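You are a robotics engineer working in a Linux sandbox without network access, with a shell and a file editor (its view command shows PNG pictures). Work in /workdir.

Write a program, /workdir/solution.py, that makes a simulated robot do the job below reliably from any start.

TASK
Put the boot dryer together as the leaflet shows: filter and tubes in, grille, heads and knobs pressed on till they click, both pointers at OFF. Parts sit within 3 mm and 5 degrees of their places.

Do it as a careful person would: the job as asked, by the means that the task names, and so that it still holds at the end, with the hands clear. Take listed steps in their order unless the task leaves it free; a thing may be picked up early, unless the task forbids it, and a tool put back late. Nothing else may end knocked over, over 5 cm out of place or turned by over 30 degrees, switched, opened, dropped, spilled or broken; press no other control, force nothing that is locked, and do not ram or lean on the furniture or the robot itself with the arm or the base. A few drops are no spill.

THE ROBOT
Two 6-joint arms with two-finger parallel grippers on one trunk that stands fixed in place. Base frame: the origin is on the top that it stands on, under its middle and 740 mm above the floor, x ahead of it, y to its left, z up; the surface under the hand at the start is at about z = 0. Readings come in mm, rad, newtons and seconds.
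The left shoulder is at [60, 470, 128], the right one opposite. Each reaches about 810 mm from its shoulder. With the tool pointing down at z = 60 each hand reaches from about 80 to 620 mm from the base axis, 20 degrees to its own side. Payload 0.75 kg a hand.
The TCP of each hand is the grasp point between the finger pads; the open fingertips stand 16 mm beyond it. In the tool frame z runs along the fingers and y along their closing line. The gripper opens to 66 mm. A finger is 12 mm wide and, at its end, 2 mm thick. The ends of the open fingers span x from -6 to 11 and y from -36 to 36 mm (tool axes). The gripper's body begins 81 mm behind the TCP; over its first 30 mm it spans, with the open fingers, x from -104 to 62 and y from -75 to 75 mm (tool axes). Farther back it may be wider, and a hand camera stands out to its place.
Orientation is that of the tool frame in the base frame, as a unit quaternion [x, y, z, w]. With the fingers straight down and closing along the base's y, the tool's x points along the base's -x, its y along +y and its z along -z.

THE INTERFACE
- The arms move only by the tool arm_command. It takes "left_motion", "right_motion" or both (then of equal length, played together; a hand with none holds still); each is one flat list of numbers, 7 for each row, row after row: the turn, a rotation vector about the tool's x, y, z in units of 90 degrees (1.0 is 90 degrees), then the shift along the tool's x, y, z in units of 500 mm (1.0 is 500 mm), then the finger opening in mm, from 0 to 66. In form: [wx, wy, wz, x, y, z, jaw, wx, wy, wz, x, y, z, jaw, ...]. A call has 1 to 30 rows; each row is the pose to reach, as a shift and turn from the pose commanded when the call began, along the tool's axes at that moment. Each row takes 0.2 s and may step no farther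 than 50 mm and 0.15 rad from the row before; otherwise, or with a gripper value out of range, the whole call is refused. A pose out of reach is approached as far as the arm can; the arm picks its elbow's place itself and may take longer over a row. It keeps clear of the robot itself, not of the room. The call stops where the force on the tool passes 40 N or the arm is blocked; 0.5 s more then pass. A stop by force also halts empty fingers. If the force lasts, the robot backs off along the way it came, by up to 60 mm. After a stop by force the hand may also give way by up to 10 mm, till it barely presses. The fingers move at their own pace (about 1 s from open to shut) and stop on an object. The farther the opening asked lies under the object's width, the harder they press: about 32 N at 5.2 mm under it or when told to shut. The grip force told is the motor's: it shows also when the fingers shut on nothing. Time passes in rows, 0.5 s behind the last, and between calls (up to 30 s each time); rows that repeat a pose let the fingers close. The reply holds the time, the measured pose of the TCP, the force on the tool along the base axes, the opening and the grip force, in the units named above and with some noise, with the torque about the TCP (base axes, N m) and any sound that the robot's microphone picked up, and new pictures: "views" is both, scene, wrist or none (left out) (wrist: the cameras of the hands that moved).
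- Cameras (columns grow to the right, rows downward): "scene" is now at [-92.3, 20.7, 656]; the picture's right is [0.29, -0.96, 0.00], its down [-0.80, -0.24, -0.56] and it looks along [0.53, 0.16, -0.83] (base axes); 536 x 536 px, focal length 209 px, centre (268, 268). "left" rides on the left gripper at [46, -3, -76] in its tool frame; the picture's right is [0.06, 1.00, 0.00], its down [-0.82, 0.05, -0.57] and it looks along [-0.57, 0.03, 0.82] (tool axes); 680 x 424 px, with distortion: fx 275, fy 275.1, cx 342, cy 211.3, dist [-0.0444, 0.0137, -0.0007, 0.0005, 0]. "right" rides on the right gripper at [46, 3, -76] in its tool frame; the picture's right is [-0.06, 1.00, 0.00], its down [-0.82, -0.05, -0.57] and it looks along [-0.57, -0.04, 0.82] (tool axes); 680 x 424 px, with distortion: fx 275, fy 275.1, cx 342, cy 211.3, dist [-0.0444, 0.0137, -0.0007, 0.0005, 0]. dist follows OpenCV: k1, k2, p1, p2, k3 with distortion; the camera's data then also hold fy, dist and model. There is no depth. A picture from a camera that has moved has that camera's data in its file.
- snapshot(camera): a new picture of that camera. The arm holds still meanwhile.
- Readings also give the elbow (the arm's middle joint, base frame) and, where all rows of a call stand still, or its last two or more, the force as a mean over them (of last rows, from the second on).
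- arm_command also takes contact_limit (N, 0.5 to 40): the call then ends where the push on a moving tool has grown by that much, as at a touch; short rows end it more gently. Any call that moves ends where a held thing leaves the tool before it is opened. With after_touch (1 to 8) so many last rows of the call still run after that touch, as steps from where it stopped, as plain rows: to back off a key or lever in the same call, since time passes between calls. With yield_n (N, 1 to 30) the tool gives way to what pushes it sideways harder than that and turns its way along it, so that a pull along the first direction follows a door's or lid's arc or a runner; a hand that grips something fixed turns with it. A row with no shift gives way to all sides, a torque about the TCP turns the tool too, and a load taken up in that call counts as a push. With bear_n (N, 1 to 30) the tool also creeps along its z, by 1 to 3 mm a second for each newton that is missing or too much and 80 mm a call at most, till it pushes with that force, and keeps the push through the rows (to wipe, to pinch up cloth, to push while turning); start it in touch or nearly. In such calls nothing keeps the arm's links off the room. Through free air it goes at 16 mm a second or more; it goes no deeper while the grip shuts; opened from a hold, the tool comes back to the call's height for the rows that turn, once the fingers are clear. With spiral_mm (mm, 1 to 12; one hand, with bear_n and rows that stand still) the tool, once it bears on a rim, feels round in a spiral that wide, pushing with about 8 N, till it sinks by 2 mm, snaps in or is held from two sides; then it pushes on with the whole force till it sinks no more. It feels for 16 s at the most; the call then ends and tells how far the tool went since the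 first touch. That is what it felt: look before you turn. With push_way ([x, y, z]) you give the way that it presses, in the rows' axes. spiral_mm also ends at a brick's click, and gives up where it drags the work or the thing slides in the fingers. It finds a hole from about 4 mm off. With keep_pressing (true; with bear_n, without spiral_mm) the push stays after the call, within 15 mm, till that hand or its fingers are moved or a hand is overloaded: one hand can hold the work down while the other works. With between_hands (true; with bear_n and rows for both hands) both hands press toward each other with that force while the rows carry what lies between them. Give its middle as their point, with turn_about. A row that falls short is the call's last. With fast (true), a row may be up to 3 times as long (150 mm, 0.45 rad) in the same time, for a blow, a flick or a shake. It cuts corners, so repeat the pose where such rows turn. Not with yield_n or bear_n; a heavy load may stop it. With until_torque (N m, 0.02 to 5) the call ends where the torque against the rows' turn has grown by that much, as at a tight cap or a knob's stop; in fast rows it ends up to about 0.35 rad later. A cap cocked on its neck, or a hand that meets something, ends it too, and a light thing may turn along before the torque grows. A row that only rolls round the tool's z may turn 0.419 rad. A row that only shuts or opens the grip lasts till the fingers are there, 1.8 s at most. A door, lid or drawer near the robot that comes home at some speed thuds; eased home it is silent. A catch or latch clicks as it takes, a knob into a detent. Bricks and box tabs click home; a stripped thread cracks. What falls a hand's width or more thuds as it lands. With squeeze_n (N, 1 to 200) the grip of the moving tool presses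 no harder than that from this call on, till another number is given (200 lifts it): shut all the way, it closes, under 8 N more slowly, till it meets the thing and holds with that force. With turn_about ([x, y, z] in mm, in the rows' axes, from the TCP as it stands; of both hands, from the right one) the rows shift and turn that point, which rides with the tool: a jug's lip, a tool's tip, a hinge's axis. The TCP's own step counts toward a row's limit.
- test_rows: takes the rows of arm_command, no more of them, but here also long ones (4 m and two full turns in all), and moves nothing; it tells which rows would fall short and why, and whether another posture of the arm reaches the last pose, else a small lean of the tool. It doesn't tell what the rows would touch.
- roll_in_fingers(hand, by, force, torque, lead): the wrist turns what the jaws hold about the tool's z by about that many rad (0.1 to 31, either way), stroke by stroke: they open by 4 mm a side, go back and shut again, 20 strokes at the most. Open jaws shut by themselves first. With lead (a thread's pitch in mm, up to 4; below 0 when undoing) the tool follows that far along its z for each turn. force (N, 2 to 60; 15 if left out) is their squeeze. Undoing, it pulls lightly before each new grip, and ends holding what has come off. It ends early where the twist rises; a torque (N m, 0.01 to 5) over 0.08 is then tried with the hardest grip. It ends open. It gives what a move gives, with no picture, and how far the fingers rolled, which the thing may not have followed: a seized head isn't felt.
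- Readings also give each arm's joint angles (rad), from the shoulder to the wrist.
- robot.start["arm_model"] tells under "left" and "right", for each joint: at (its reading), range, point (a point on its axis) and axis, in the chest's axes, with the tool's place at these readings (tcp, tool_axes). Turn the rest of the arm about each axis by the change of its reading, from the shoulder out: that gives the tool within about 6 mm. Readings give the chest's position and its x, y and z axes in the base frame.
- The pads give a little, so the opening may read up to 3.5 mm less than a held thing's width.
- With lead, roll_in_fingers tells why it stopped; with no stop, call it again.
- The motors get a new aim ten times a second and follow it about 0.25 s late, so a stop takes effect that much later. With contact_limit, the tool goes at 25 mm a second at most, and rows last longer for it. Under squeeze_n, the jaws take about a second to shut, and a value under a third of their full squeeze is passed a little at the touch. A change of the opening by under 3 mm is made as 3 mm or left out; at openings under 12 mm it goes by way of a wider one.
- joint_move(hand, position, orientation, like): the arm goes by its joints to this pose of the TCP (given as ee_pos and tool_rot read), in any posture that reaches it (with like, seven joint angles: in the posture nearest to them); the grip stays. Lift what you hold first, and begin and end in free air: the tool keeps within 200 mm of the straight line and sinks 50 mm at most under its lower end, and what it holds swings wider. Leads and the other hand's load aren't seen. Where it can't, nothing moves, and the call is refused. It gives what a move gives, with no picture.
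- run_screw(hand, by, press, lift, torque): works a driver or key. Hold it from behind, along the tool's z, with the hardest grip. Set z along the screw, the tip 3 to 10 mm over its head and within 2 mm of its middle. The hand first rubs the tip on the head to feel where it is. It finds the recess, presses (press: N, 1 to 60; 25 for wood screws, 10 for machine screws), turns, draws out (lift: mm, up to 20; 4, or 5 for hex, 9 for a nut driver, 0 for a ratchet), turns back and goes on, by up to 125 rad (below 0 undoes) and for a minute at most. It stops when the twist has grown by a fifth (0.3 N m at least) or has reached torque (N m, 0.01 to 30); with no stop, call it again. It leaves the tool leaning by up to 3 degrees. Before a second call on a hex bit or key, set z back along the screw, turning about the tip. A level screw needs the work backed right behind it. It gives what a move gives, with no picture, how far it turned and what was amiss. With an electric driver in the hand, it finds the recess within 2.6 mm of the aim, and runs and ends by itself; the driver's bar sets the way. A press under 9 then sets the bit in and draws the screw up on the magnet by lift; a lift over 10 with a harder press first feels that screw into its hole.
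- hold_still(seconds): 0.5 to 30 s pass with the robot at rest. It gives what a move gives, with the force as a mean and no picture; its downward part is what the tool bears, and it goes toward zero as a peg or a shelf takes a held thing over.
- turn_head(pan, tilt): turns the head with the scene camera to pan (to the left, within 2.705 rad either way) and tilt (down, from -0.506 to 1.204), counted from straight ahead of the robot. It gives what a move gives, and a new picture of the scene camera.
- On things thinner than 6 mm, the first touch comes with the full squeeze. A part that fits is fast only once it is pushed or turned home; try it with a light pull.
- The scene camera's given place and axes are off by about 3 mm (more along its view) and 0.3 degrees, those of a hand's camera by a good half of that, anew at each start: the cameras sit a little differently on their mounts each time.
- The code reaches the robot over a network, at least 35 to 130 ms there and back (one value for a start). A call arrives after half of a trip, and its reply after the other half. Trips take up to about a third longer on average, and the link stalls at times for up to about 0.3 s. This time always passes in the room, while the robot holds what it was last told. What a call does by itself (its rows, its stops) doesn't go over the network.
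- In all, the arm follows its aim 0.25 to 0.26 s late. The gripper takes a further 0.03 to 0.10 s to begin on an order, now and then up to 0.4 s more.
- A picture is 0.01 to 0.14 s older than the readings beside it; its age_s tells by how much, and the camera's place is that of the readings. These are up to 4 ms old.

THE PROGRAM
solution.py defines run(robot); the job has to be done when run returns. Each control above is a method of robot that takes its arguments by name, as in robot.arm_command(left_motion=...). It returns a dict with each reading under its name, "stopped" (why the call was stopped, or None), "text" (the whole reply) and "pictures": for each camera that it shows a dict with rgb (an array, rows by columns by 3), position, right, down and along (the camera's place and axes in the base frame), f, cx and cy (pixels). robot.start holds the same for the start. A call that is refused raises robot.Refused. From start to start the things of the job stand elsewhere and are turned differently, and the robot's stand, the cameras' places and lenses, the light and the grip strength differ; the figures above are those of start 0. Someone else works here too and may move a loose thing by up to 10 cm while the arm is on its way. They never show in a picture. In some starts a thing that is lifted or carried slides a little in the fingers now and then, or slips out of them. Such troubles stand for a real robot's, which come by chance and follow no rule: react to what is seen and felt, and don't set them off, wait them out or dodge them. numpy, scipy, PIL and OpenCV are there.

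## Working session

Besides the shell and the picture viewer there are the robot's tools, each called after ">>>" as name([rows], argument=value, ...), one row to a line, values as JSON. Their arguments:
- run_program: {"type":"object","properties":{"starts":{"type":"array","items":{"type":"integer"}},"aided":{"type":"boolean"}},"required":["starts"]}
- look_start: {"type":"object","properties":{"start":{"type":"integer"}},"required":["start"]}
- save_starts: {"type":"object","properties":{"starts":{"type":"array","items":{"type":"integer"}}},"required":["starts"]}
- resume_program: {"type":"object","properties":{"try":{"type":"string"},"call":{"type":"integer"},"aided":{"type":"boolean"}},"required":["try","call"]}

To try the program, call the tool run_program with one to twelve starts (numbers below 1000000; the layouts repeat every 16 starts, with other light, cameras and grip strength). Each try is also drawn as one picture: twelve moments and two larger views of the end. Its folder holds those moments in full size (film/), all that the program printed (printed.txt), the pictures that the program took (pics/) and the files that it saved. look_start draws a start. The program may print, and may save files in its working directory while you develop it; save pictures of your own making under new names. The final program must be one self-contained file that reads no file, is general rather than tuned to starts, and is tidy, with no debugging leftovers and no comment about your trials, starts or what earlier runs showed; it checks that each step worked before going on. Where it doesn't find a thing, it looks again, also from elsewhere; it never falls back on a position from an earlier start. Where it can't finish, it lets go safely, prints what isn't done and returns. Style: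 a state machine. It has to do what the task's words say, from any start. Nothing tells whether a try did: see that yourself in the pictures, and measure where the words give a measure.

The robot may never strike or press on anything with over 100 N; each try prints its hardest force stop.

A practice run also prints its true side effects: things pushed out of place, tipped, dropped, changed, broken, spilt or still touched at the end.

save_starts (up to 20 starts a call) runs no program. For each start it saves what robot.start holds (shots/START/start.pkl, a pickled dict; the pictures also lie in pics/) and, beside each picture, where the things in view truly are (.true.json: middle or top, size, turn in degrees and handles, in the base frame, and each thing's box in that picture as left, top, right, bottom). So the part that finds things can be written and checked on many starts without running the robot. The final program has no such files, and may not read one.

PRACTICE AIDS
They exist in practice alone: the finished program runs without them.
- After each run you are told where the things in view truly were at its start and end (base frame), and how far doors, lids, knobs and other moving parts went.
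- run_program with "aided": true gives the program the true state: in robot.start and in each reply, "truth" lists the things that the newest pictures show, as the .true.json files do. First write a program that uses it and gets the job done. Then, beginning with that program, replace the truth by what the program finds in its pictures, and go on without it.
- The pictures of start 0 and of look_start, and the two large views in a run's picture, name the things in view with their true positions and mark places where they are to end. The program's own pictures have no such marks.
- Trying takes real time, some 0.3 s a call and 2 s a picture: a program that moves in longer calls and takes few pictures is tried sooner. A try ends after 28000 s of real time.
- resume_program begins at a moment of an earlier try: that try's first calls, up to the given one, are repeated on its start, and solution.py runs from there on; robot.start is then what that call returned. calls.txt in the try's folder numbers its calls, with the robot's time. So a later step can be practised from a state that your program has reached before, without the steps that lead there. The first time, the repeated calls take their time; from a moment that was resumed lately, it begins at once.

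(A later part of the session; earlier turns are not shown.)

```bash
cd /workdir && cat src/g_bench.py dev/debug.py dev/build.sh dev/load.py
```

```text
# ---------------------------------------------------------------- what is on the table

@dataclass(eq=False)
class Step:
    """A part to be put in: its seat on its host, and how far above the seat it first meets the host."""
    kind: Kind
    seat: np.ndarray
    entry: float
    below: "Step" = None
    part: Thing = None
    sits: np.ndarray = None


def leaflet_steps():
    deck = HOUSING.DECK
    glove_tubes = [Step(GLOVE_TUBE, shift(x, 3, deck), 22) for x in (-124, 124)]
    boot_tubes = [Step(BOOT_TUBE, shift(x, 43, deck), 22) for x in (-60, 60)]
    return [Step(FILTER, shift(0, -38, deck), 12), Step(GRILLE, shift(0, -38, deck), 22),
            Step(HEAT_KNOB, shift(-68, -48, deck), 15), Step(TIMER_KNOB, shift(68, -48, deck), 15),
            *glove_tubes, *boot_tubes,
            *[Step(GLOVE_HEAD, shift(z=94.4), 15.6, tube) for tube in glove_tubes],
            *[Step(BOOT_HEAD, shift(z=149.2), 15.8, tube) for tube in boot_tubes]]


def ball_points(balls):
    balls = np.array(balls, float)
    return (balls[:, None, :3] + balls[:, None, 3:] * unit(grid(*[(-1, 0, 1)] * 3))).reshape(-1, 3)


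class Bench:
    """What is known of the things on the table, kept up to date from the pictures."""
    SURE, LIKELY = 1.15, 0.95
    MIDDLE, REACH = (200, 0), 620

    def __init__(self, robot, arms, calibration):
        self.robot, self.arms, self.calibration = robot, arms, calibration
        self.steps = leaflet_steps()
        self.missing = [step.kind for step in self.steps]
        self.things = []
        self.dryer = self.leaflet = self.held = None

    @property
    def loose(self):
        placed_already = [self.dryer, self.leaflet, self.held] + [step.part for step in self.steps]
        return [thing for thing in self.things if thing not in placed_already]

    def host(self, step):
        return step.below.part if step.below else self.dryer

    def goal(self, step):
        return self.host(step).pose @ step.seat

    def follow_dryer(self):
        for step in self.steps:
            if step.part:
                step.part.pose = self.goal(step) @ step.sits

    def lose(self, part):
        self.things.remove(part)
        self.missing.append(part.kind)
        for step in self.steps:
            if step.part is part:
                step.part = None

    def mask_robot(self, view, looking=None):
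        pieces = [circle(0, 0, 56, 0)[:, :3], ball_points([(*POST[1] * share, 21) for share in np.linspace(0, 0.85, 8)])]
        for arm in self.arms:
            x, y, _ = shoulder = arm.kinematics.shoulder
            pieces += [np.vstack([circle(x, y, radius, z)[:, :3] for radius, z in ((118, 0), (118, 14), (80, 120))]),
                       grid([x - 250, x - 60], [y - 70, y + 70], [0, 40])]
            if arm is not looking:
                elbow, wrist, tool = arm.kinematics.frames(arm.kinematics.solve(arm.pose))
                hand = hand_balls(arm.gap)
                hand = np.c_[apply(tool, hand[:, :3]), np.maximum(hand[:, 3], 4) + 8]
                links = [(*shoulder, 50), (*elbow[:3, 3], 55), (*wrist[:3, 3], 55)]
                pieces += [ball_points(balls) for balls in (links[:2], links[1:], hand[:10], hand[10:20], hand[20:])]
        for piece in pieces:
            view.covered |= view.hull(piece)
        return view

    def scene(self):
        return self.mask_robot(View(self.robot.snapshot(camera="scene")["pictures"]["scene"]))

    def dryer_stayed(self, view):
        """False if the picture shows that the dryer isn't where it is thought to be."""
        view.blockers = self.things
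        fit = fit_thing(view, self.dryer, spread(3, 3, 0.1, 0.001, 0.001, 0.012))
        return not fit or fit.count < 80 or (fit.matched > 0.55 and np.linalg.norm(fit.twist[:2]) < 7)

    def find_fixtures(self, view):
        """Looks for the dryer and the leaflet where they aren't known or have moved; tells whether both are known."""
        if not self.dryer:
            pose = Finder(view, []).find_dryer(self.MIDDLE, self.REACH, np.arange(0, 360, 8) * DEG)
            if pose is None:
                return False
            self.dryer = Thing(HOUSING, pose)
            self.things.append(self.dryer)
            self.calibration.watch("dryer", self.dryer, spread(1, 1, 0.1, 0.001, 0.001, 0.006))
        elif not self.dryer_stayed(view):
            before = self.dryer.pose
            pose = Finder(view, []).find_dryer(before[:2, 3], 160, heading(before) + np.arange(-48, 49, 8) * DEG)
            if pose is None:
                return False
            self.dryer.pose = pose
            self.calibration.watch("dryer", self.dryer, spread(2.5, 2.5, 0.1, 0.001, 0.001, 0.012))
            self.follow_dryer()
        if not self.leaflet:
            pose = Finder(view, [self.dryer]).find_leaflet(self.dryer.pose[:2, 3], 400)
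            if pose is None:
                return False
            self.leaflet = Thing(LEAFLET, pose)
            self.things.append(self.leaflet)
        return True

    def shows(self, view, part):
        """False if the picture shows that the part isn't where it is thought to be."""
        finder = Finder(view, [thing for thing in self.things if thing is not part])
        poses = np.array([moved(part.pose, offset) for offset in grid((-4, 0, 4), (-4, 0, 4), [0])])
        return finder.rate_part(part.kind, poses).max() > 0.25

    def review(self, view):
        """Counts the parts that have gone from their places as missing."""
        capped = [step.below for step in self.steps if step.part]
        bare_tubes = [step.part for step in self.steps if step.part and step.kind.bore and step not in capped]
        for part in self.loose + bare_tubes:
            if not self.shows(view, part):
                self.lose(part)

    def search(self, view, least, centre=MIDDLE, reach=REACH):
        """Looks for the missing parts, and again with what has been found out of the way; tells whether any was found."""
        found = Finder(view, self.things).find_parts(self.missing, centre, reach, least) if self.missing else []
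        for part in found:
            self.missing.remove(part.kind)
            self.things.append(part)
        if found:
            self.search(view, least, centre, reach)
        return bool(found)

    def observe(self, arm, view, slot):
        """Corrects the arm's errors and a watched thing's pose by a picture from the hand; tells whether it shows."""
        view.blockers, view.pose = self.things, arm.pose @ arm.mount
        jacobian, expected = self.calibration.expectation(arm, slot)
        fit = fit_thing(view, self.calibration.watched[slot], expected)
        if not fit or fit.matched < 0.5:
            return False
        self.calibration.update(jacobian, expected, fit)
        view.pose = arm.pose @ arm.mount
        return True



# ================= development wrapper =================
import pickle as _pk, os as _os, time as _time
np.set_printoptions(precision=1, suppress=True, linewidth=200)
_LOG = open('trace.txt', 'w') if __name__ != 'solution' or not _os.path.exists('dev') else None
_print = print
def log(*a): _print(*a, file=_LOG, flush=True)
def print(*a): log('!!', *a); _print(f'#{_R.n}', *a)
class _Rec:
    def __init__(s, robot):
        s._r = robot; s.start = robot.start; s.Refused = robot.Refused; s.log = [('start', {}, s._strip(robot.start))]; s.n = 0; s.truth = robot.start.get('truth'); s.clock = 0
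    def _strip(s, r):
        r = dict(r)
        if 'pictures' in r: r['pictures'] = {c: {k: (v if k != 'rgb' else int(np.asarray(v)[::7, ::7].astype(int).sum())) for k, v in p.items()} for c, p in r['pictures'].items()}
        return r
    def __getattr__(s, name):
        def call(**kw):
            r = getattr(s._r, name)(**kw); s.n += 1; s.log.append((name, kw, s._strip(r)))
            s.truth = r.get('truth', s.truth); s.clock = r.get('clock', s.clock)
            if name != 'snapshot':
                extra = [l for l in r['text'].split('\n') if not l.startswith(('clock', 'left_', 'right_', 'chest', 'head pan', 'left joints allow', 'right joints allow'))]
                if extra or r['stopped']: log(f'   #{s.n} t={s.clock} {name}', {k: v for k, v in kw.items() if 'motion' not in k}, '|', ' / '.join(extra)[:300])
            return r
        return call
_R = None
_fit_thing = fit_thing
def fit_thing(view, thing, covariance):
    f = _fit_thing(view, thing, covariance)
    if f: log(f'   #{_R.n} fit{"" if view.size[0] == 680 else "-scene"} {thing.kind.name}: m={f.matched:.2f} n={f.count} s={f.score:.2f} d={f.twist[:3]} {np.degrees(f.twist[3:])}')
    else: log(f'   #{_R.n} fit {thing.kind.name}: none')
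    _R.fits.append((_R.n, thing.kind.name, thing.pose.copy(), covariance, view.pose.copy(), [(o.kind.name, o.pose.copy()) for o in view.blockers if o is not thing], f and dict(vars(f))))
    return f
def _tr(p):
    c = apply(p.pose, (0, 0, p.kind.height / 2)); T = [o for o in (_R.truth or []) if o['name'] == p.kind.name]
    if not T: return ''
    o = min(T, key=lambda o: np.linalg.norm(o['centre'] - c)); return f" truth {o['centre']} yaw {o['yaw']} tilt {o['tilt']}"
def _desc(p): return f"{p.kind.name}@{apply(p.pose, (0, 0, p.kind.height / 2))} lean {lean(p.pose) / DEG:.0f} yaw {heading(p.pose) / DEG:.1f}"
def _wrap(cls, name, after=None, before=None):
    f = getattr(cls, name)
    def g(self, *a, **k):
        if before: before(self, *a, **k)
        r = f(self, *a, **k)
        if after: after(self, r, *a, **k)
        return r
    g.__name__ = name; setattr(cls, name, g)
def _state(name):
    def before(j):
        log(f'#{_R.n} t={_R.clock} cpu={_time.process_time():.0f} {name.upper()}' + (f' {j.arm.side} {_desc(j.part)} tilt {180 - lean(j.tool) / DEG:.0f} aside={j.aside is not None}' if name == 'approach' else ''))
        _R.states.append((_R.n, name, [(t.kind.name, t.pose.copy()) for t in j.bench.things]))
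    _wrap(Job, name, before=before)
for _n in 'stow survey calibrate search choose approach take lift carry align press twist verify put_aside recover finish give_up'.split(): _state(_n)
_wrap(Finder, 'find_parts', lambda s, r, kinds, c, reach, least: log(f'   #{_R.n} search', [k.name for k in kinds] if len(kinds) < 5 else len(kinds), least, *[f'\n      {_desc(p)} r={p.rating:.2f}{_tr(p)}' for p in r]))
_wrap(Bench, 'lose', lambda s, r, p: log('   lost', _desc(p)))
_wrap(Arm, 'settle', lambda s, r, pose, point, *a, **k: log('   settled', apply(s.pose, point) - apply(pose, point), np.degrees(to_twist(s.pose @ inverse(pose))[3:]), f'#{_R.n}'))
_wrap(Arm, 'push', lambda s, r, pose, trail, force: log(f'   #{_R.n} push {force:.0f} h={s.pose[2, 3] - _J.over(0)[2, 3]:.1f} off', apply(s.pose, _J.grip[:3, 3])[:2] - apply(pose, _J.grip[:3, 3])[:2], 'F', s.force, 'gap', s.gap))
_wrap(Job, 'look_in_hand', lambda j, r: log('   pads in part', apply(inverse(j.grip), PAD * UP), 'gap', j.arm.gap, _desc(j.part), _tr(j.part)))
_wrap(Job, 'verify', lambda j, r: log('   RESULT', _desc(j.part), 'rel', (inverse(j.bench.goal(j.step)) @ j.part.pose)[:3, 3], f'turn {heading(j.step.sits) / DEG:.1f}', _tr(j.part)))
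def run(robot):
    global _R, _J
    _R = _Rec(robot); _R.fits = []; _R.states = []
    try: _J = Job(_R); _J.run()
    except Exception:
        import traceback; log(traceback.format_exc()); raise
    finally: _pk.dump((_R.log, _R.fits), open('log.pkl', 'wb')); _pk.dump(_R.states, open('states.pkl', 'wb')); _print(f'calls {_R.n} cpu {_time.process_time():.0f}')
#!/bin/bash
# build.sh [dev|final]
cd /workdir
if [ "$1" = final ]; then cat src/*.py > solution.py; else cat src/*.py $2 dev/debug.py > solution.py; fi
python3 -c "import solution"
import sys, pickle, glob, os, importlib.util, numpy as np, cv2
np.set_printoptions(precision=2, suppress=True, linewidth=200)
def core():
    src = ''.join(open(f).read() for f in sorted(glob.glob('/workdir/src/*.py')))
    open('/tmp/core.py', 'w').write(src)
    spec = importlib.util.spec_from_file_location('core', '/tmp/core.py'); m = importlib.util.module_from_spec(spec); sys.modules['core'] = m; spec.loader.exec_module(m); return m
class Run:
    def __init__(s, name):
        s.dir = glob.glob(f'/workdir/runs/{name}*')[0] if not os.path.isdir(f'/workdir/runs/{name}') else f'/workdir/runs/{name}'
        s.log, s.fits = pickle.load(open(s.dir + '/log.pkl', 'rb')); s.files = {}
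        left = {c: sorted(glob.glob(f'{s.dir}/pics/*_{c}.png'), key=lambda f: int(os.path.basename(f).split('_')[0])) for c in ('left', 'right', 'scene')}
        for n, (name, kw, r) in enumerate(s.log):
            for c in r.get('pictures', {}):
                if left[c]: s.files[n, c] = left[c].pop(0)
    def picture(s, n, c=None):
        P = s.log[n][2]['pictures']; c = c or list(P)[0]
        rgb = cv2.imread(s.files[n, c])[..., ::-1]
        assert int(rgb[::7, ::7].astype(int).sum()) == P[c]['rgb'], (n, c, s.files[n, c])
        return c, {**P[c], 'rgb': rgb}
    def reply(s, n):
        while 'clock' not in s.log[n][2]: n -= 1
        return s.log[n][2]
    def view(s, m, n, pose=None):
        c, p = s.picture(n); v = m.View(p)
        if c != 'scene':
            st = s.log[0][2]; T = m.make_pose(m.Rotation.from_quat(st[c + '_tool_rot']).as_matrix(), st[c + '_ee_pos'])
            v.mount = m.inverse(T) @ m.View(s.picture(0, c)[1]).pose; v.gap = s.reply(n)[c + '_finger_gap']; v.cover_fingers(v.mount, v.gap)
        if pose is not None: v.pose = pose
        return v
import json
def shot(i):
    st = pickle.load(open(f'/workdir/shots/{i}/start.pkl', 'rb')); T = json.load(open(f'/workdir/shots/{i}/pics/000_scene.true.json'))
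    return st, (T if isinstance(T, list) else T.get('things', T))
SHOTS = sorted(int(os.path.basename(d)) for d in glob.glob('/workdir/shots/*'))
```

```bash
cd /workdir && cat src/h_job.py
```

```text
# ---------------------------------------------------------------- the job

class Job:
    """A state machine: each state is a method that does one stage of the work and returns the next state."""
    SETBACKS = 8
    HARDEST_PUSH = 36.0

    def __init__(self, robot):
        self.robot = robot
        self.calibration = Calibration()
        self.arms = [Arm(robot, side, self.calibration) for side in ("left", "right")]
        self.bench = Bench(robot, self.arms, self.calibration)
        self.planner = Planner(self.arms, self.bench.things)
        self.step = self.part = self.tool = self.grip = self.aside = self.turn = None
        self.setbacks = self.rounds = self.misses = 0

    def run(self):
        state = self.stow
        while state:
            try:
                state = state()
            except (Hindered, self.robot.Refused) as trouble:
                print(f"{state.__name__}: {trouble}")
                self.setbacks += 1
                if isinstance(trouble, Slipped):
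                    self.note_slip()
                if state == self.give_up:
                    break
                state = self.recover if self.setbacks < self.SETBACKS else self.give_up
        undone = [step.kind.name for step in self.bench.steps if not step.part or not self.at_off(step)]
        print("Not done: " + ", ".join(undone) if undone else "The boot dryer is put together.")

    # ------------------------------------------------------------ helpers

    @property
    def load(self):
        return part_balls(self.part.kind, self.grip) if self.bench.held else None

    def go(self, arm, pose):
        load = self.load if arm is self.arm else None
        route = self.planner.route(arm, pose, arm.gap, load, without=(self.bench.held,))
        if route is None:
            raise Hindered(f"no free way for the {arm.side} arm")
        arm.travel(route)

    def park(self, keep=None):
        for arm in self.arms:
            if arm is not keep and not arm.parked:
                self.go(arm, arm.kinematics.forward(arm.rest))
        if self.bench.held:
            self.part.pose = self.arm.pose @ self.grip

    def back_off(self, arm):
        """Draws the hand back along its fingers and then up, as far as there is room."""
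        for move in (lambda pose: pose @ shift(z=-50), lambda pose: moved(pose, 50 * UP)):
            q = arm.kinematics.solve(np.array([arm.pose, move(arm.pose)]))
            room = self.planner.clearance(arm, q, arm.gap, without=(self.bench.held,))
            if arm.kinematics.margin(q[1]) > -0.1 and room[1] > min(room[0] - 2, 10):
                arm.move(move(arm.pose))

    def viewpoint(self, arm, thing, poses, extra=0.0):
        """The one of the tool poses from which the hand camera sees the thing best, or None."""
        cost = self.planner.rate(arm, poses[:, None], arm.gap, load=self.load, without=(self.bench.held,)) + extra
        view = arm.view
        view.covered[:], view.blockers = 0, self.bench.things
        view.cover_fingers(arm.mount, arm.gap)
        for index in np.flatnonzero(cost < np.inf):
            view.pose = poses[index] @ arm.mount
            if self.bench.held:
                self.part.pose = poses[index] @ self.grip
            cost[index] += 600 / (len(Outline(view, thing, thing.pose).pixels) + 10)
        return poses[cost.argmin()] if cost.min() < np.inf else None

    def look_in_hand(self):
        """Takes a picture and finds how the part sits between the fingers."""
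        arm, part = self.arm, self.part
        if arm.gap < 2 * part.kind.radius - 8:
            raise Slipped("the fingers are empty")
        view = arm.look()
        part.pose = arm.pose @ self.grip
        at_pads = inverse(self.grip) @ shift(z=PAD)
        for doubt in (spread(1.5, 1, 1.5, 0.015, 0.04, 0.015), spread(6, 1.5, 6, 0.03, 0.2, 0.03)):
            fit = fit_thing(view, part, carried_over(doubt, at_pads))
            if fit and fit.matched > 0.5:
                part.pose = part.pose @ from_twist(fit.twist)
                break
        if part.kind.pointer:
            self.read_pointer(view, part)
        self.grip = inverse(arm.pose) @ part.pose
        return view

    @staticmethod
    def read_pointer(view, knob):
        """Turns the knob's frame so that its y runs along the pointer."""
        angle = pointer_angle(view, knob)
        if angle is not None:
            knob.pose, knob.aimed = knob.pose @ spin(2, angle - math.pi / 2), True
        return angle is not None

    @staticmethod
    def at_off(step):
        return not step.kind.pointer or abs(heading(step.sits)) < 2.5 * DEG

    def over(self, height):
        """The tool's pose that holds the part that high over its goal."""
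        goal = self.bench.goal(self.step) if self.aside is None else self.aside
        return moved(goal @ self.turn, height * UP) @ inverse(self.grip)

    @property
    def host_slot(self):
        return "part" if self.step.below else "dryer"

    def lower(self, floor, entry, hardest):
        """Lowers the held part, pushing harder where it doesn't sink, till it clicks, reaches the floor or sticks.

        It gives the height at which the part ends. On the rim of the entry, the push stays light.
        """
        arm, trail, force = self.arm, self.arm.trail, 0.0
        arm.clicked = False
        height = arm.pose[2, 3] - self.over(0)[2, 3]
        for _ in range(40):
            if arm.clicked or height < floor + 0.8 or force > (hardest if height < entry - 4 else 9):
                break
            arm.push(self.over(max(height - (2 if force else 4), floor - 1)), trail, force)
            before, height = height, arm.pose[2, 3] - self.over(0)[2, 3]
            force = force + 3.5 if before - height < 0.8 else max(0.0, force - (before - height))
        return height

    def let_go(self):
        """Opens the fingers as wide as there is room, and draws the hand back."""
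        arm, part = self.arm, self.part
        arm.relax()
        q = arm.kinematics.solve(np.array([arm.pose, arm.pose @ shift(z=-25)]))
        openings = np.linspace(OPEN, opening_for(part.kind), 3)
        part.pose, self.bench.held = arm.pose @ self.grip, None
        arm.set_jaw(max(openings, key=lambda gap: min(self.planner.clearance(arm, q, gap, without=(part,)).min(), 8)))
        arm.move(arm.pose @ shift(z=-55), step=12)
        arm.set_jaw(OPEN)

    def note_slip(self):
        """Thinks of a part that has left the fingers as fallen into its seat or as missing."""
        part, self.bench.held = self.bench.held, None
        if part and part is not self.step.part:
            goal = self.bench.goal(self.step)
            offset = (self.arm.pose @ self.grip)[:3, 3] - goal[:3, 3]
            if self.aside is None and np.hypot(*offset[:2]) < 5 and offset[2] < self.step.entry + 15:
                part.pose = goal
            else:
                self.bench.lose(part)

    # ------------------------------------------------------------ states

    def stow(self):
        """Draws both arms up and aside, out of the head camera's view."""
        for arm in self.arms:
            arm.travel([np.r_[arm.q[0], arm.rest[1:]], arm.rest])
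        return self.survey

    def survey(self):
        """Finds the dryer, the leaflet and the parts with the head camera."""
        bench = self.bench
        self.park()
        for pan, tilt in ((0.3, 0.9), (-0.3, 0.9), (0.0, 1.1), (None, None)):
            view = bench.scene()
            if bench.find_fixtures(view):
                break
            if pan is None:
                raise Hindered("the dryer or its leaflet isn't to be seen")
            self.robot.turn_head(pan=pan, tilt=tilt)
        bench.review(view)
        bench.search(view, bench.SURE)
        return self.carry if bench.held else self.calibrate

    def calibrate(self):
        """Learns an arm's errors from three looks at the dryer."""
        arm = next((arm for arm in self.arms if not arm.calibrated), None)
        if not arm:
            return self.search if self.bench.missing else self.choose
        dryer, sightings = self.bench.dryer, 0
        away = dryer.pose[:3, 3] - arm.kinematics.shoulder
        above = shift(*dryer.pose[:2, 3]) @ spin(2, math.atan2(away[1], away[0]))
        self.planner.floor = 165.0 * bool(self.bench.missing)
        for swing, tilt in ((0, 15), (-35, 10), (35, 10)):
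            turned = spin(2, swing * DEG) @ spin(1, math.pi - tilt * DEG)
            poses = [above @ shift(*offset) @ turned for offset in grid((-50, -100, -150, -200), (-40, 0, 40), (200, 240))]
            pose = self.viewpoint(arm, dryer, np.array(poses))
            if pose is not None:
                self.go(arm, pose)
                sightings += self.bench.observe(arm, arm.look(), "dryer")
        self.park()
        self.planner.floor = 0.0
        if not sightings or not self.bench.dryer_stayed(self.bench.scene()):
            self.calibration.forget(arm)
            raise Hindered(f"the {arm.side} hand's camera doesn't find the dryer in its place")
        arm.calibrated = True
        return self.calibrate

    def search(self):
        """Looks over the table with the hand cameras for the parts that the head camera doesn't show well."""
        bench = self.bench
        self.planner.floor = 165.0
        for arm in self.arms:
            x, y, _ = arm.kinematics.shoulder
            for bearing in -np.sign(y) * np.array([35, 70, 105]) * DEG:
                pose = shift(x, y) @ spin(2, bearing) @ shift(230, 0, 240) @ spin(1, math.pi)
                if bench.missing and self.planner.rate(arm, pose[None, None], OPEN)[0] < np.inf:
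                    self.go(arm, pose)
                    bench.search(bench.mask_robot(arm.look(), arm), bench.SURE)
            self.park()
        self.planner.floor = 0.0
        bench.search(bench.scene(), bench.LIKELY)
        return self.choose

    def choose(self):
        """Checks that nothing has moved, and picks the next step, a part for it and a grasp."""
        bench, planner = self.bench, self.planner
        bench.follow_dryer()
        pending = [step for step in bench.steps if not step.part or not self.at_off(step)]
        if not pending:
            return self.finish
        self.rounds += 1
        if self.rounds > 4 * self.SETBACKS:
            return self.give_up
        view, missed = bench.scene(), len(bench.missing)
        bench.review(view)
        if len(bench.missing) > missed or not bench.dryer_stayed(view):
            raise Hindered("something has moved")
        self.aside = None
        if pending[0].part:
            pairs = [(pending[0].part, pending[0])]
        else:
            pairs = [(part, step) for step in pending if step.kind is pending[0].kind
                     for part in bench.loose if part.kind is step.kind]
        if not pairs:
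            raise Hindered(f"no {pending[0].kind.name} is to be seen")
        plans = [(planner.grasp(part, self.next_pose(step)), part, step) for part, step in pairs]
        grasp, self.part, self.step = min(plans, key=lambda plan: plan[0].cost if plan[0] else np.inf)
        if not grasp:
            grasp, self.aside, self.part, self.step = self.make_way(pairs)
        self.arm, self.tool = grasp.arm, grasp.tool
        return self.approach

    def next_pose(self, step):
        """Where the step's part goes next: to its seat or, if it is a knob that sits there, some way toward OFF."""
        if step.part:
            return step.part.pose @ spin(2, -np.clip(heading(step.sits), -48 * DEG, 48 * DEG))
        return self.bench.goal(step)

    def make_way(self, pairs):
        """A grasp that puts a part aside: one of the wanted parts, to be gripped anew, or else a neighbour of one."""
        loose = self.bench.loose
        moves = [(part, step, self.bench.goal(step)) for part, step in pairs if part in loose]
        neighbours = [(thing_distance(apply(other.pose, other.kind.height / 2 * UP), part), other, step)
                      for part, step in pairs for other in loose if other is not part]
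        moves += [(other, step, None) for distance, other, step in sorted(neighbours, key=lambda n: n[0]) if distance < 140]
        for part, step, goal in moves:
            plan = self.planner.relay(part, goal)
            if plan:
                return *plan, part, step
        raise Hindered(f"the {pairs[0][0].kind.name} can't be gripped")

    def approach(self):
        """Brings the hand before the part and checks that it is there and how it is turned."""
        arm, part, bench = self.arm, self.part, self.bench
        self.park(keep=arm)
        lying = abs(part.pose[2, 2]) < 0.5
        doubt = spread(0.5, 4, 4, 0.06, 0.01, 0.001) if lying else spread(4, 4, 0.5, 0.005, 0.005, 0.001)
        self.calibration.watch("part", part, doubt)
        self.go(arm, part.pose @ self.tool @ shift(z=-Planner.STANDOFF))
        view, expected = arm.look(), part.pose
        if not bench.observe(arm, view, "part"):
            if part in bench.loose:
                bench.lose(part)
            raise Hindered(f"the {part.kind.name} isn't where it was")
        if part.kind.pointer and not lying:
            self.read_pointer(view, part)
        if np.linalg.norm(to_twist(inverse(expected) @ part.pose)[3:]) > 12 * DEG:
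            return self.choose
        return self.take

    def take(self):
        """Closes in on the part and grips it."""
        arm, part = self.arm, self.part
        arm.move(part.pose @ self.tool @ shift(z=-34))
        if not self.bench.observe(arm, arm.look(), "part"):
            raise Hindered(f"the {part.kind.name} isn't where it was")
        pose = part.pose @ self.tool
        arm.settle(pose @ shift(z=-27), PAD * UP, 1.5, tries=2)
        arm.move(pose @ shift(z=-10), step=10)
        arm.settle(pose, PAD * UP, 1.2, tries=3)
        arm.set_jaw(0)
        if abs(arm.gap - (2 * part.kind.radius - 1.5)) > 4:
            raise Hindered(f"the fingers haven't closed on the {part.kind.name}")
        grip = inverse(arm.pose) @ part.pose
        self.grip = from_twist([0, 0, 0, *np.cross(grip[:3, 2], unit(grip[:3, 2] * (1, 0, 1)))]) @ grip
        self.grip[1, 3] = 0
        self.bench.held = part
        return self.twist if part is self.step.part else self.lift

    def lift(self):
        self.arm.move(moved(self.arm.pose, 45 * UP))
        self.look_in_hand()
        return self.carry if self.aside is None else self.put_aside

    def carry(self):
        """Takes the part to its host and checks that the host is there."""
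        arm, step, bench = self.arm, self.step, self.bench
        self.aside, self.misses = None, 0
        self.turn = self.planner.arrival(arm, self.part, bench.goal(step), inverse(self.grip))
        if self.turn is None:
            return self.put_aside
        self.calibration.loosen("dryer", spread(1, 1, 0.01, 1e-4, 1e-4, 0.004))
        if step.below:
            self.calibration.watch("part", step.below.part, spread(2, 2, 1.5, 0.02, 0.02, 0.001))
        entry = self.over(step.entry)
        offsets = grid((-30, 0, 30), (-50, 0, 50), (22, 55))
        facing = spin(2, math.atan2(entry[1, 1], entry[0, 1]) + math.pi / 2)
        poses = np.array([moved(entry, offset) for offset in apply(facing, offsets)])
        pose = self.viewpoint(arm, bench.host(step), poses, np.linalg.norm(offsets, axis=1) / 40)
        self.go(arm, self.over(step.entry + 22) if pose is None else pose)
        view = self.look_in_hand()
        if not bench.observe(arm, view, self.host_slot):
            self.calibration.loosen(self.host_slot, spread(5, 5, 0.1, 0.001, 0.001, 0.02))
            if not bench.observe(arm, view, self.host_slot):
                raise Hindered(f"the {bench.host(step).kind.name} isn't where it was")
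        return self.align

    def align(self):
        """Sets the part right over its entry."""
        arm, entry = self.arm, self.step.entry
        arm.move(self.over(entry + 20))
        arm.move(self.over(entry + 11))
        self.bench.observe(arm, self.look_in_hand(), self.host_slot)
        arm.move(self.over(entry + 6))
        arm.settle(self.over(entry + 3), self.grip[:3, 3], 0.8)
        return self.press

    def press(self):
        """Lowers the part into its seat, and presses it till it clicks if it is of that kind."""
        arm, step, kind = self.arm, self.step, self.part.kind
        fingertips = apply(inverse(self.grip), [(x, 0, 16) for x in (-6, 11)])[:, 2].min()
        floor = max(-3.5, step.entry + 1 - fingertips) if kind is FILTER else -3.5
        height = self.lower(floor, step.entry, self.HARDEST_PUSH if kind.clicks else 5)
        if height > step.entry - 4 and height > floor + 2 and not arm.clicked:
            self.misses += 1
            arm.relax()
            if self.misses < 3:
                return self.align
            arm.play([arm.command] * 3, bear_n=9, spiral_mm=5, push_way=[float(way) for way in -arm.command[2, :3]])
            arm.relax()
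            self.lower(floor, step.entry, self.HARDEST_PUSH if kind.clicks else 5)
        self.let_go()
        return self.verify

    def twist(self):
        """Turns a knob that sits on its shaft toward OFF."""
        arm, knob = self.arm, self.part
        self.look_in_hand()
        goal = self.next_pose(self.step)
        turn = self.planner.arrival(arm, knob, goal, inverse(self.grip))
        angle, pose = heading(inverse(knob.pose) @ goal @ (np.eye(4) if turn is None else turn)), arm.pose
        axis = shift(*knob.pose[:3, 3])
        for share in np.linspace(0, 1, 2 + int(abs(angle) / (5 * DEG)))[1:]:
            arm.push(axis @ spin(2, share * angle) @ inverse(axis) @ pose, -arm.SAG, 0.0)
        self.let_go()
        return self.verify

    def verify(self):
        """Looks whether the part sits in its place."""
        arm, step, part, bench = self.arm, self.step, self.part, self.bench
        view = arm.look()
        bench.observe(arm, view, "dryer")
        part.pose = bench.goal(step) @ spin(2, heading(inverse(bench.goal(step)) @ part.pose))
        self.calibration.watch("part", part, spread(1.5, 1.5, 3, 0.03, 0.03, 0.001))
        seen = bench.observe(arm, view, "part")
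        if part.kind.pointer:
            self.read_pointer(view, part)
        sits = inverse(bench.goal(step)) @ part.pose
        if part.kind.clicks:
            seated = arm.clicked or part is step.part
        else:
            seated = seen and np.linalg.norm(sits[:3, 3]) < 3 and lean(sits) < 5 * DEG
        if not seated:
            if not seen:
                bench.lose(part)
            raise Hindered(f"the {part.kind.name} doesn't sit in its place")
        if part is not step.part:
            self.setbacks = self.rounds = 0
        step.part, step.sits = part, spin(2, heading(sits))
        return self.choose

    def put_aside(self):
        """Sets the held part down at a free spot of the table."""
        arm, part = self.arm, self.part
        for rest in ([] if self.aside is None else [self.aside]) + self.planner.rests(part):
            self.aside, self.turn = rest, self.planner.arrival(arm, part, rest, inverse(self.grip))
            if self.turn is not None:
                break
        else:
            raise Hindered(f"there is no place for the {part.kind.name}")
        self.go(arm, self.over(45))
        self.look_in_hand()
        arm.move(self.over(20))
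        arm.move(self.over(8))
        self.lower(-3.5, np.inf, 3)
        self.let_go()
        part.pose = self.aside @ self.turn if lean(self.aside) < 1 else self.aside
        part.aimed &= lean(self.aside) < 1
        return self.choose

    def recover(self):
        """Frees the hands after a setback, so that the table can be looked over afresh."""
        self.planner.floor = 0.0
        for arm in self.arms:
            if not arm.parked:
                arm.relax()
                if arm is self.arm and self.bench.held and (arm.clicked or self.part is self.step.part):
                    self.let_go()
                    return self.verify
                if arm is self.arm and self.bench.held:
                    arm.move(moved(arm.pose, 40 * UP))
                else:
                    arm.set_jaw(OPEN)
                    self.back_off(arm)
        return self.survey

    def finish(self):
        """Takes the hands away and checks that all parts are still in their places."""
        self.park()
        view = self.bench.scene()
        for step in self.bench.steps:
            if step.kind is not FILTER and not self.bench.shows(view, step.part):
                print(f"The {step.kind.name} doesn't show in its place.")

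    def give_up(self):
        """Puts down what is held and takes the hands away."""
        if self.bench.held:
            self.put_aside()
        self.park()


def run(robot):
    Job(robot).run()
```

```bash
cd /workdir && ls runs && sed -n 1,140p runs/011_start3/trace.txt | cut -c1-220
```

```text
002_start1
003_start3
004_start12
004_start3
005_start12
006_start12
007_start12
008_start12
010_start0
010_start1
010_start11
010_start13
010_start15
010_start3
010_start4
010_start5
010_start7
010_start8
011_start12
011_start3
#0 t=0 cpu=0 STOW
#2 t=5.1 cpu=0 SURVEY
   #3 fit-scene dryer base: m=0.90 n=508 s=0.59 d=[ 0.8 -0.4 -0. ] [ 0.   0.  -0.1]
   #3 search 12 1.15 
      glove head@[ 176.4 -238.6   23. ] lean 0 yaw 0.0 r=1.65 truth [172.0, -240.0, 23.0] yaw -52.0 tilt 0 
      heat knob@[258.1 -40.4  10.2] lean 0 yaw 0.0 r=1.64 truth [254.0, -43.0, 11.0] yaw -75.0 tilt 0 
      glove head@[163.8  13.9  23. ] lean 0 yaw 0.0 r=1.64 truth [160.0, 13.0, 23.0] yaw -77.0 tilt 0 
      boot head@[254.3 303.2  25. ] lean 0 yaw 0.0 r=1.60 truth [254.0, 303.0, 25.0] yaw -47.0 tilt 0 
      air filter@[275. 185.  11.] lean 0 yaw 0.0 r=1.59 truth [273.0, 184.0, 11.0] yaw 108.0 tilt 0 
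      timer knob@[ 205.2 -158.8   10.2] lean 0 yaw 0.0 r=1.57 truth [202.0, -159.0, 11.0] yaw -122.0 tilt 0 
      boot head@[156.2 211.   25. ] lean 0 yaw 0.0 r=1.57 truth [155.0, 211.0, 25.0] yaw -72.0 tilt 0 
      boot tube@[196.9 472.9  82.5] lean 0 yaw 0.0 r=1.45 truth [197.0, 471.0, 83.0] yaw -168.0 tilt 0 
      glove tube@[291.6 435.9  55. ] lean 0 yaw 0.0 r=1.40 truth [293.0, 434.0, 55.0] yaw 82.0 tilt 0 
      glove tube@[366.8 325.   55. ] lean 0 yaw 0.0 r=1.39 truth [366.0, 322.0, 55.0] yaw -41.0 tilt 0 
      boot tube@[399.8 245.2  82.5] lean 0 yaw 0.0 r=1.38 truth [403.0, 245.0, 83.0] yaw -102.0 tilt 0 
      filter grille@[259.9  59.   13.5] lean 0 yaw 0.0 r=1.37 truth [257.0, 58.0, 14.0] yaw 30.0 tilt 0
#3 t=5.1 cpu=8 CALIBRATE
   #5 fit dryer base: m=0.96 n=503 s=0.67 d=[-2.1 -4.8 -5.6] [ 0.2  1.5 -1.9]
   #7 fit dryer base: m=0.93 n=471 s=0.59 d=[-0.9 -0.7 -0.3] [0.  0.3 0. ]
   #9 fit dryer base: m=0.97 n=399 s=0.60 d=[1.8 0.3 0.2] [ 0.2 -0.1  0.2]
   #11 fit-scene dryer base: m=0.90 n=508 s=0.58 d=[-0.1 -0.  -0. ] [ 0.  -0.   0.1]
#11 t=29.4 cpu=10 CALIBRATE
   #13 fit dryer base: m=0.89 n=486 s=0.53 d=[13.6 -0.2 -3.5] [ 1.  -1.9  2.3]
   #15 fit dryer base: m=0.86 n=354 s=0.48 d=[ 0.1 -0.7  0.8] [ 0.2  0.1 -0.1]
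   #17 fit dryer base: m=0.90 n=460 s=0.54 d=[ 0.9 -0.4 -0.8] [-0.1 -0.1 -0.1]
   #19 fit-scene dryer base: m=0.91 n=508 s=0.59 d=[-0.2  0.  -0. ] [0. 0. 0.]
#19 t=46.6 cpu=11 CALIBRATE
#19 t=46.6 cpu=11 CHOOSE
   #20 fit-scene dryer base: m=0.91 n=508 s=0.59 d=[-0.2  0.  -0. ] [0. 0. 0.]
#20 t=46.6 cpu=13 APPROACH left air filter@[275. 185.  11.] lean 0 yaw 0.0 tilt 10 aside=False
   #22 fit air filter: m=0.85 n=173 s=0.44 d=[ 1.6  0.4 -1.7] [-0.2 -0.2 -0. ]
#22 t=52.4 cpu=13 TAKE
   #24 fit air filter: m=0.84 n=173 s=0.45 d=[-0.2 -0.9 -0.1] [-0.1 -0.1 -0. ]
   settled [0.7 1.  0.1] [-0.   0.2  0.1] #25
   settled [0.6 0.2 1. ] [ 0.1 -0.3 -0.2] #27
#28 t=58.1 cpu=13 LIFT
   #30 fit air filter: m=0.91 n=100 s=0.46 d=[ 0.5 -1.5  0. ] [-0.5 -0.4  0. ]
   pads in part [-0.2  1.2 18.1] gap 39.8 air filter@[273.2 184.4  51.6] lean 1 yaw -0.2  truth [270.0, 183.0, 52.0] yaw 108.0 tilt 0
#30 t=59.4 cpu=13 CARRY
   #32 fit air filter: m=0.92 n=100 s=0.47 d=[-0.   0.1  0. ] [0.1 0.  0. ]
   pads in part [-0.2  1.1 18.1] gap 39.8 air filter@[375.7  45.3 112.3] lean 1 yaw -16.9  truth [372.0, 43.0, 114.0] yaw 92.0 tilt 1
   #32 fit dryer base: m=0.96 n=280 s=0.61 d=[-0.2  0.1 -0.5] [-0.   0.   0.1]
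#32 t=63.2 cpu=13 ALIGN
   #35 fit air filter: m=0.95 n=100 s=0.47 d=[ 0.1 -0.  -0.1] [ 0.1 -0.1  0. ]
   pads in part [-0.2  1.2 18.2] gap 39.8 air filter@[376.2  44.5 100.3] lean 0 yaw -16.9  truth [372.0, 42.0, 101.0] yaw 92.0 tilt 1
   #35 fit dryer base: m=0.93 n=273 s=0.61 d=[ 0.  -0.   0.1] [-0. -0. -0.]
   settled [ 0.   0.3 -0.7] [-0.1  0.1 -0.2] #37
#37 t=67.6 cpu=13 PRESS
   #38 push 0 h=11.9 off [ 0.8 -0.1] F [ 1.  -1.3  1.7] gap 39.8
   #39 push 0 h=9.7 off [ 0.9 -0.1] F [ 0.9 -1.1  1.8] gap 39.8
   #40 push 0 h=6.0 off [ 1.1 -0.1] F [ 1.7 -1.   1.3] gap 39.8
   #41 push 0 h=5.0 off [0.9 0.1] F [-0.7 -0.3  3.5] gap 39.8
#45 t=77.0 cpu=13 VERIFY
   #46 fit dryer base: m=0.95 n=349 s=0.65 d=[-0.  -0.3 -0.2] [-0.  0. -0.]
   #46 fit air filter: m=0.87 n=140 s=0.48 d=[-0.2 -0.   5.4] [0.5 0.3 0. ]
!! verify: the air filter doesn't sit in its place
#46 t=77.0 cpu=14 RECOVER
#50 t=81.8 cpu=14 SURVEY
   #52 fit-scene dryer base: m=0.88 n=487 s=0.58 d=[-0.2  0.2 -0. ] [ 0.  0. -0.]
#52 t=87.0 cpu=14 CALIBRATE
#52 t=87.0 cpu=14 CHOOSE
   #53 fit-scene dryer base: m=0.88 n=487 s=0.58 d=[-0.3  0.2 -0. ] [ 0.  0. -0.]
#53 t=87.0 cpu=16 APPROACH left air filter@[375.6  45.1  82.4] lean 1 yaw -17.3 tilt 20 aside=False
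   #55 fit air filter: m=0.91 n=140 s=0.53 d=[-0.  -0.4  0.1] [ 0. -0. -0.]
#55 t=94.4 cpu=16 TAKE
   #57 fit air filter: m=0.91 n=129 s=0.49 d=[ 0.   0.3 -0. ] [ 0.   0.1 -0. ]
   settled [-0.9  0.3 -1.9] [ 0.1  0.3 -0.1] #59
   settled [ 0.  -0.1 -0.7] [ 0.1 -0.3 -0.1] #62
#63 t=102.4 cpu=16 LIFT
   #65 fit air filter: m=0.85 n=95 s=0.41 d=[ 1.  -1.6 -0.2] [-0.5 -1.2 -0. ]
   pads in part [-0.6  1.5 19.5] gap 39.8 air filter@[372.5  43.  118.8] lean 1 yaw -17.6  truth [368.0, 41.0, 120.0] yaw 92.0 tilt 2
#65 t=103.8 cpu=16 CARRY
   #67 fit air filter: m=0.91 n=95 s=0.41 d=[ 0.1 -0.1 -0.1] [ 0.  -0.2  0. ]
   pads in part [-0.7  1.6 19.5] gap 39.8 air filter@[376.1  45.1 112.5] lean 1 yaw -16.9  truth [372.0, 43.0, 114.0] yaw 92.0 tilt 1
   #67 fit dryer base: m=0.96 n=270 s=0.61 d=[ 0.  -0.2 -0.2] [-0.1  0.   0. ]
#67 t=105.0 cpu=16 ALIGN
   #70 fit air filter: m=0.88 n=95 s=0.40 d=[ 0.1  0.  -0. ] [ 0.1 -0.1  0. ]
   pads in part [-0.7  1.6 19.6] gap 39.8 air filter@[375.1  45.6  98.9] lean 0 yaw -16.7  truth [371.0, 44.0, 100.0] yaw 93.0 tilt 1
   #70 fit dryer base: m=0.95 n=269 s=0.60 d=[-0.1 -0.1 -0.1] [-0. -0.  0.]
   settled [-0.  -0.2  0.3] [ 0.   0.1 -0.1] #76
#76 t=113.2 cpu=16 PRESS
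   #77 push 0 h=11.7 off [ 0.2 -1. ] F [ 2.2 -3.2  0.1] gap 39.8
   #78 push 0 h=10.7 off [ 0.2 -1.6] F [ 1.8 -1.8  0.4] gap 39.8
   #79 push 0 h=9.4 off [ 0.1 -1.3] F [ 1.9 -2.7  1.8] gap 39.8
   #80 push 0 h=9.4 off [ 0.4 -1.4] F [ 1.  -0.1  1.4] gap 39.8
   #81 push 4 h=8.9 off [ 0.7 -0.9] F [ 1.6 -1.1  3.2] gap 39.8
   #82 push 7 h=8.3 off [ 1.3 -0.7] F [ 0.5 -1.2  4. ] gap 39.8
#83 t=120.2 cpu=16 ALIGN
   #86 fit air filter: m=0.90 n=96 s=0.40 d=[ 0.   0.1 -0. ] [ 0.1 -0.   0. ]
   pads in part [-0.7  1.6 19.6] gap 39.8 air filter@[374.3  44.2 101.1] lean 0 yaw -16.9  truth [370.0, 42.0, 102.0] yaw 92.0 tilt 1
   #86 fit dryer base: m=0.96 n=278 s=0.60 d=[-0.2  0.4  0.1] [0. 0. 0.]
   settled [ 0.4  0.6 -0.9] [-0.2  0.   0.2] #89
#89 t=125.3 cpu=17 PRESS
   #90 push 0 h=9.6 off [0.9 1.1] F [-0.3  0.7  2.3] gap 39.8
   #91 push 0 h=7.4 off [ 1.5 -0.2] F [ 0.9 -2.2  3.2] gap 39.8
   #92 push 0 h=5.7 off [ 1.8 -0.6] F [ 1.5 -2.8  3.7] gap 39.8
   #93 push 0 h=5.5 off [ 1.8 -0.6] F [ 1.  -1.7  3.5] gap 39.8
   #94 push 4 h=4.8 off [ 1.3 -0.4] F [-1.   2.   5.6] gap 39.8
#98 t=135.0 cpu=17 VERIFY
   #99 fit dryer base: m=0.95 n=372 s=0.64 d=[ 0.2 -0.4  0.1] [-0.1 -0.  -0.1]
   #99 fit air filter: m=0.91 n=134 s=0.53 d=[0.1 0.  5.2] [0.6 0.1 0. ]
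!! verify: the air filter doesn't sit in its place
#99 t=135.0 cpu=17 RECOVER
#103 t=139.8 cpu=17 SURVEY
   #105 fit-scene dryer base: m=0.89 n=487 s=0.57 d=[-0.3  0.1 -0. ] [ 0.  0. -0.]
#105 t=144.8 cpu=18 CALIBRATE
#105 t=144.8 cpu=18 CHOOSE
   #106 fit-scene dryer base: m=0.89 n=487 s=0.58 d=[-0.3  0.1 -0. ] [ 0.  0. -0.]
#106 t=144.8 cpu=19 APPROACH left air filter@[375.8  45.   82.2] lean 1 yaw -16.9 tilt 20 aside=False
   #108 fit air filter: m=0.89 n=140 s=0.52 d=[-0.2 -0.1  0.1] [-0.  0.  0.]
#108 t=152.1 cpu=19 TAKE
   #110 fit air filter: m=0.93 n=130 s=0.50 d=[0.1 0.2 0.1] [ 0.  0. -0.]
   settled [-0.1  0.2 -1.4] [-0.   0.2 -0. ] #112
   settled [ 0.2 -0.1 -1. ] [0.  0.  0.1] #115
#116 t=159.6 cpu=19 LIFT
   #118 fit air filter: m=0.87 n=98 s=0.37 d=[ 1.3 -1.7 -0.5] [ 0.2 -1.2  0. ]
   pads in part [ 0.7  0.6 19.7] gap 39.8 air filter@[375.2  44.3 120.4] lean 2 yaw -17.2  truth [371.0, 42.0, 121.0] yaw 93.0 tilt 2
#118 t=160.9 cpu=19 CARRY
   #120 fit air filter: m=0.90 n=98 s=0.40 d=[ 0.1 -0.  -0.1] [ 0.1 -0.2  0. ]
   pads in part [ 0.6  0.7 19.7] gap 39.8 air filter@[377.8  45.7 112. ] lean 1 yaw -17.1  truth [373.0, 44.0, 113.0] yaw 93.0 tilt 2
   #120 fit dryer base: m=0.96 n=273 s=0.61 d=[ 0.   0.3 -0.2] [ 0.  0. -0.]
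#120 t=162.1 cpu=19 ALIGN
   #123 fit air filter: m=0.87 n=98 s=0.40 d=[ 0.1  0.  -0. ] [ 0.1 -0.1  0. ]
   pads in part [ 0.6  0.7 19.8] gap 39.8 air filter@[376.7  45.9 101.2] lean 0 yaw -16.5  truth [372.0, 44.0, 102.0] yaw 94.0 tilt 1
   #123 fit dryer base: m=0.95 n=276 s=0.58 d=[-0.4 -0.4 -0.4] [-0.1  0.   0. ]
   settled [ 0.5 -0.1  0.8] [-0.1 -0.1 -0.2] #125
#125 t=166.3 cpu=19 PRESS
   #126 push 0 h=11.3 off [-0.2  0.3] F [-0.1 -0.5  1.9] gap 39.8
   #127 push 0 h=8.8 off [ 0.9 -0.5] F [ 1.4 -0.1  3.7] gap 39.8
   #128 push 0 h=6.4 off [ 1.5 -1. ] F [ 0.3 -0.8  3.5] gap 39.8
   #129 push 0 h=5.3 off [ 1.6 -0.7] F [ 1.3 -0.7  4.1] gap 39.8
   #130 push 0 h=5.2 off [ 1.5 -0.8] F [ 1.3 -0.8  6.2] gap 39.8
   #131 push 4 h=4.4 off [ 1.6 -1.6] F [ 0.6 -2.2  9.1] gap 39.8
#135 t=177.0 cpu=19 VERIFY
   #136 fit dryer base: m=0.95 n=369 s=0.65 d=[0.2 0.1 0.4] [ 0.  -0.  -0.1]
   #136 fit air filter: m=0.92 n=132 s=0.52 d=[ 0.2 -1.1  4.7] [ 0.7 -0.1  0. ]
!! verify: the air filter doesn't sit in its place
#136 t=177.0 cpu=20 RECOVER
#140 t=181.8 cpu=20 SURVEY
   #142 fit-scene dryer base: m=0.87 n=488 s=0.57 d=[-0.1  0.1 -0. ] [0. 0. 0.]
```

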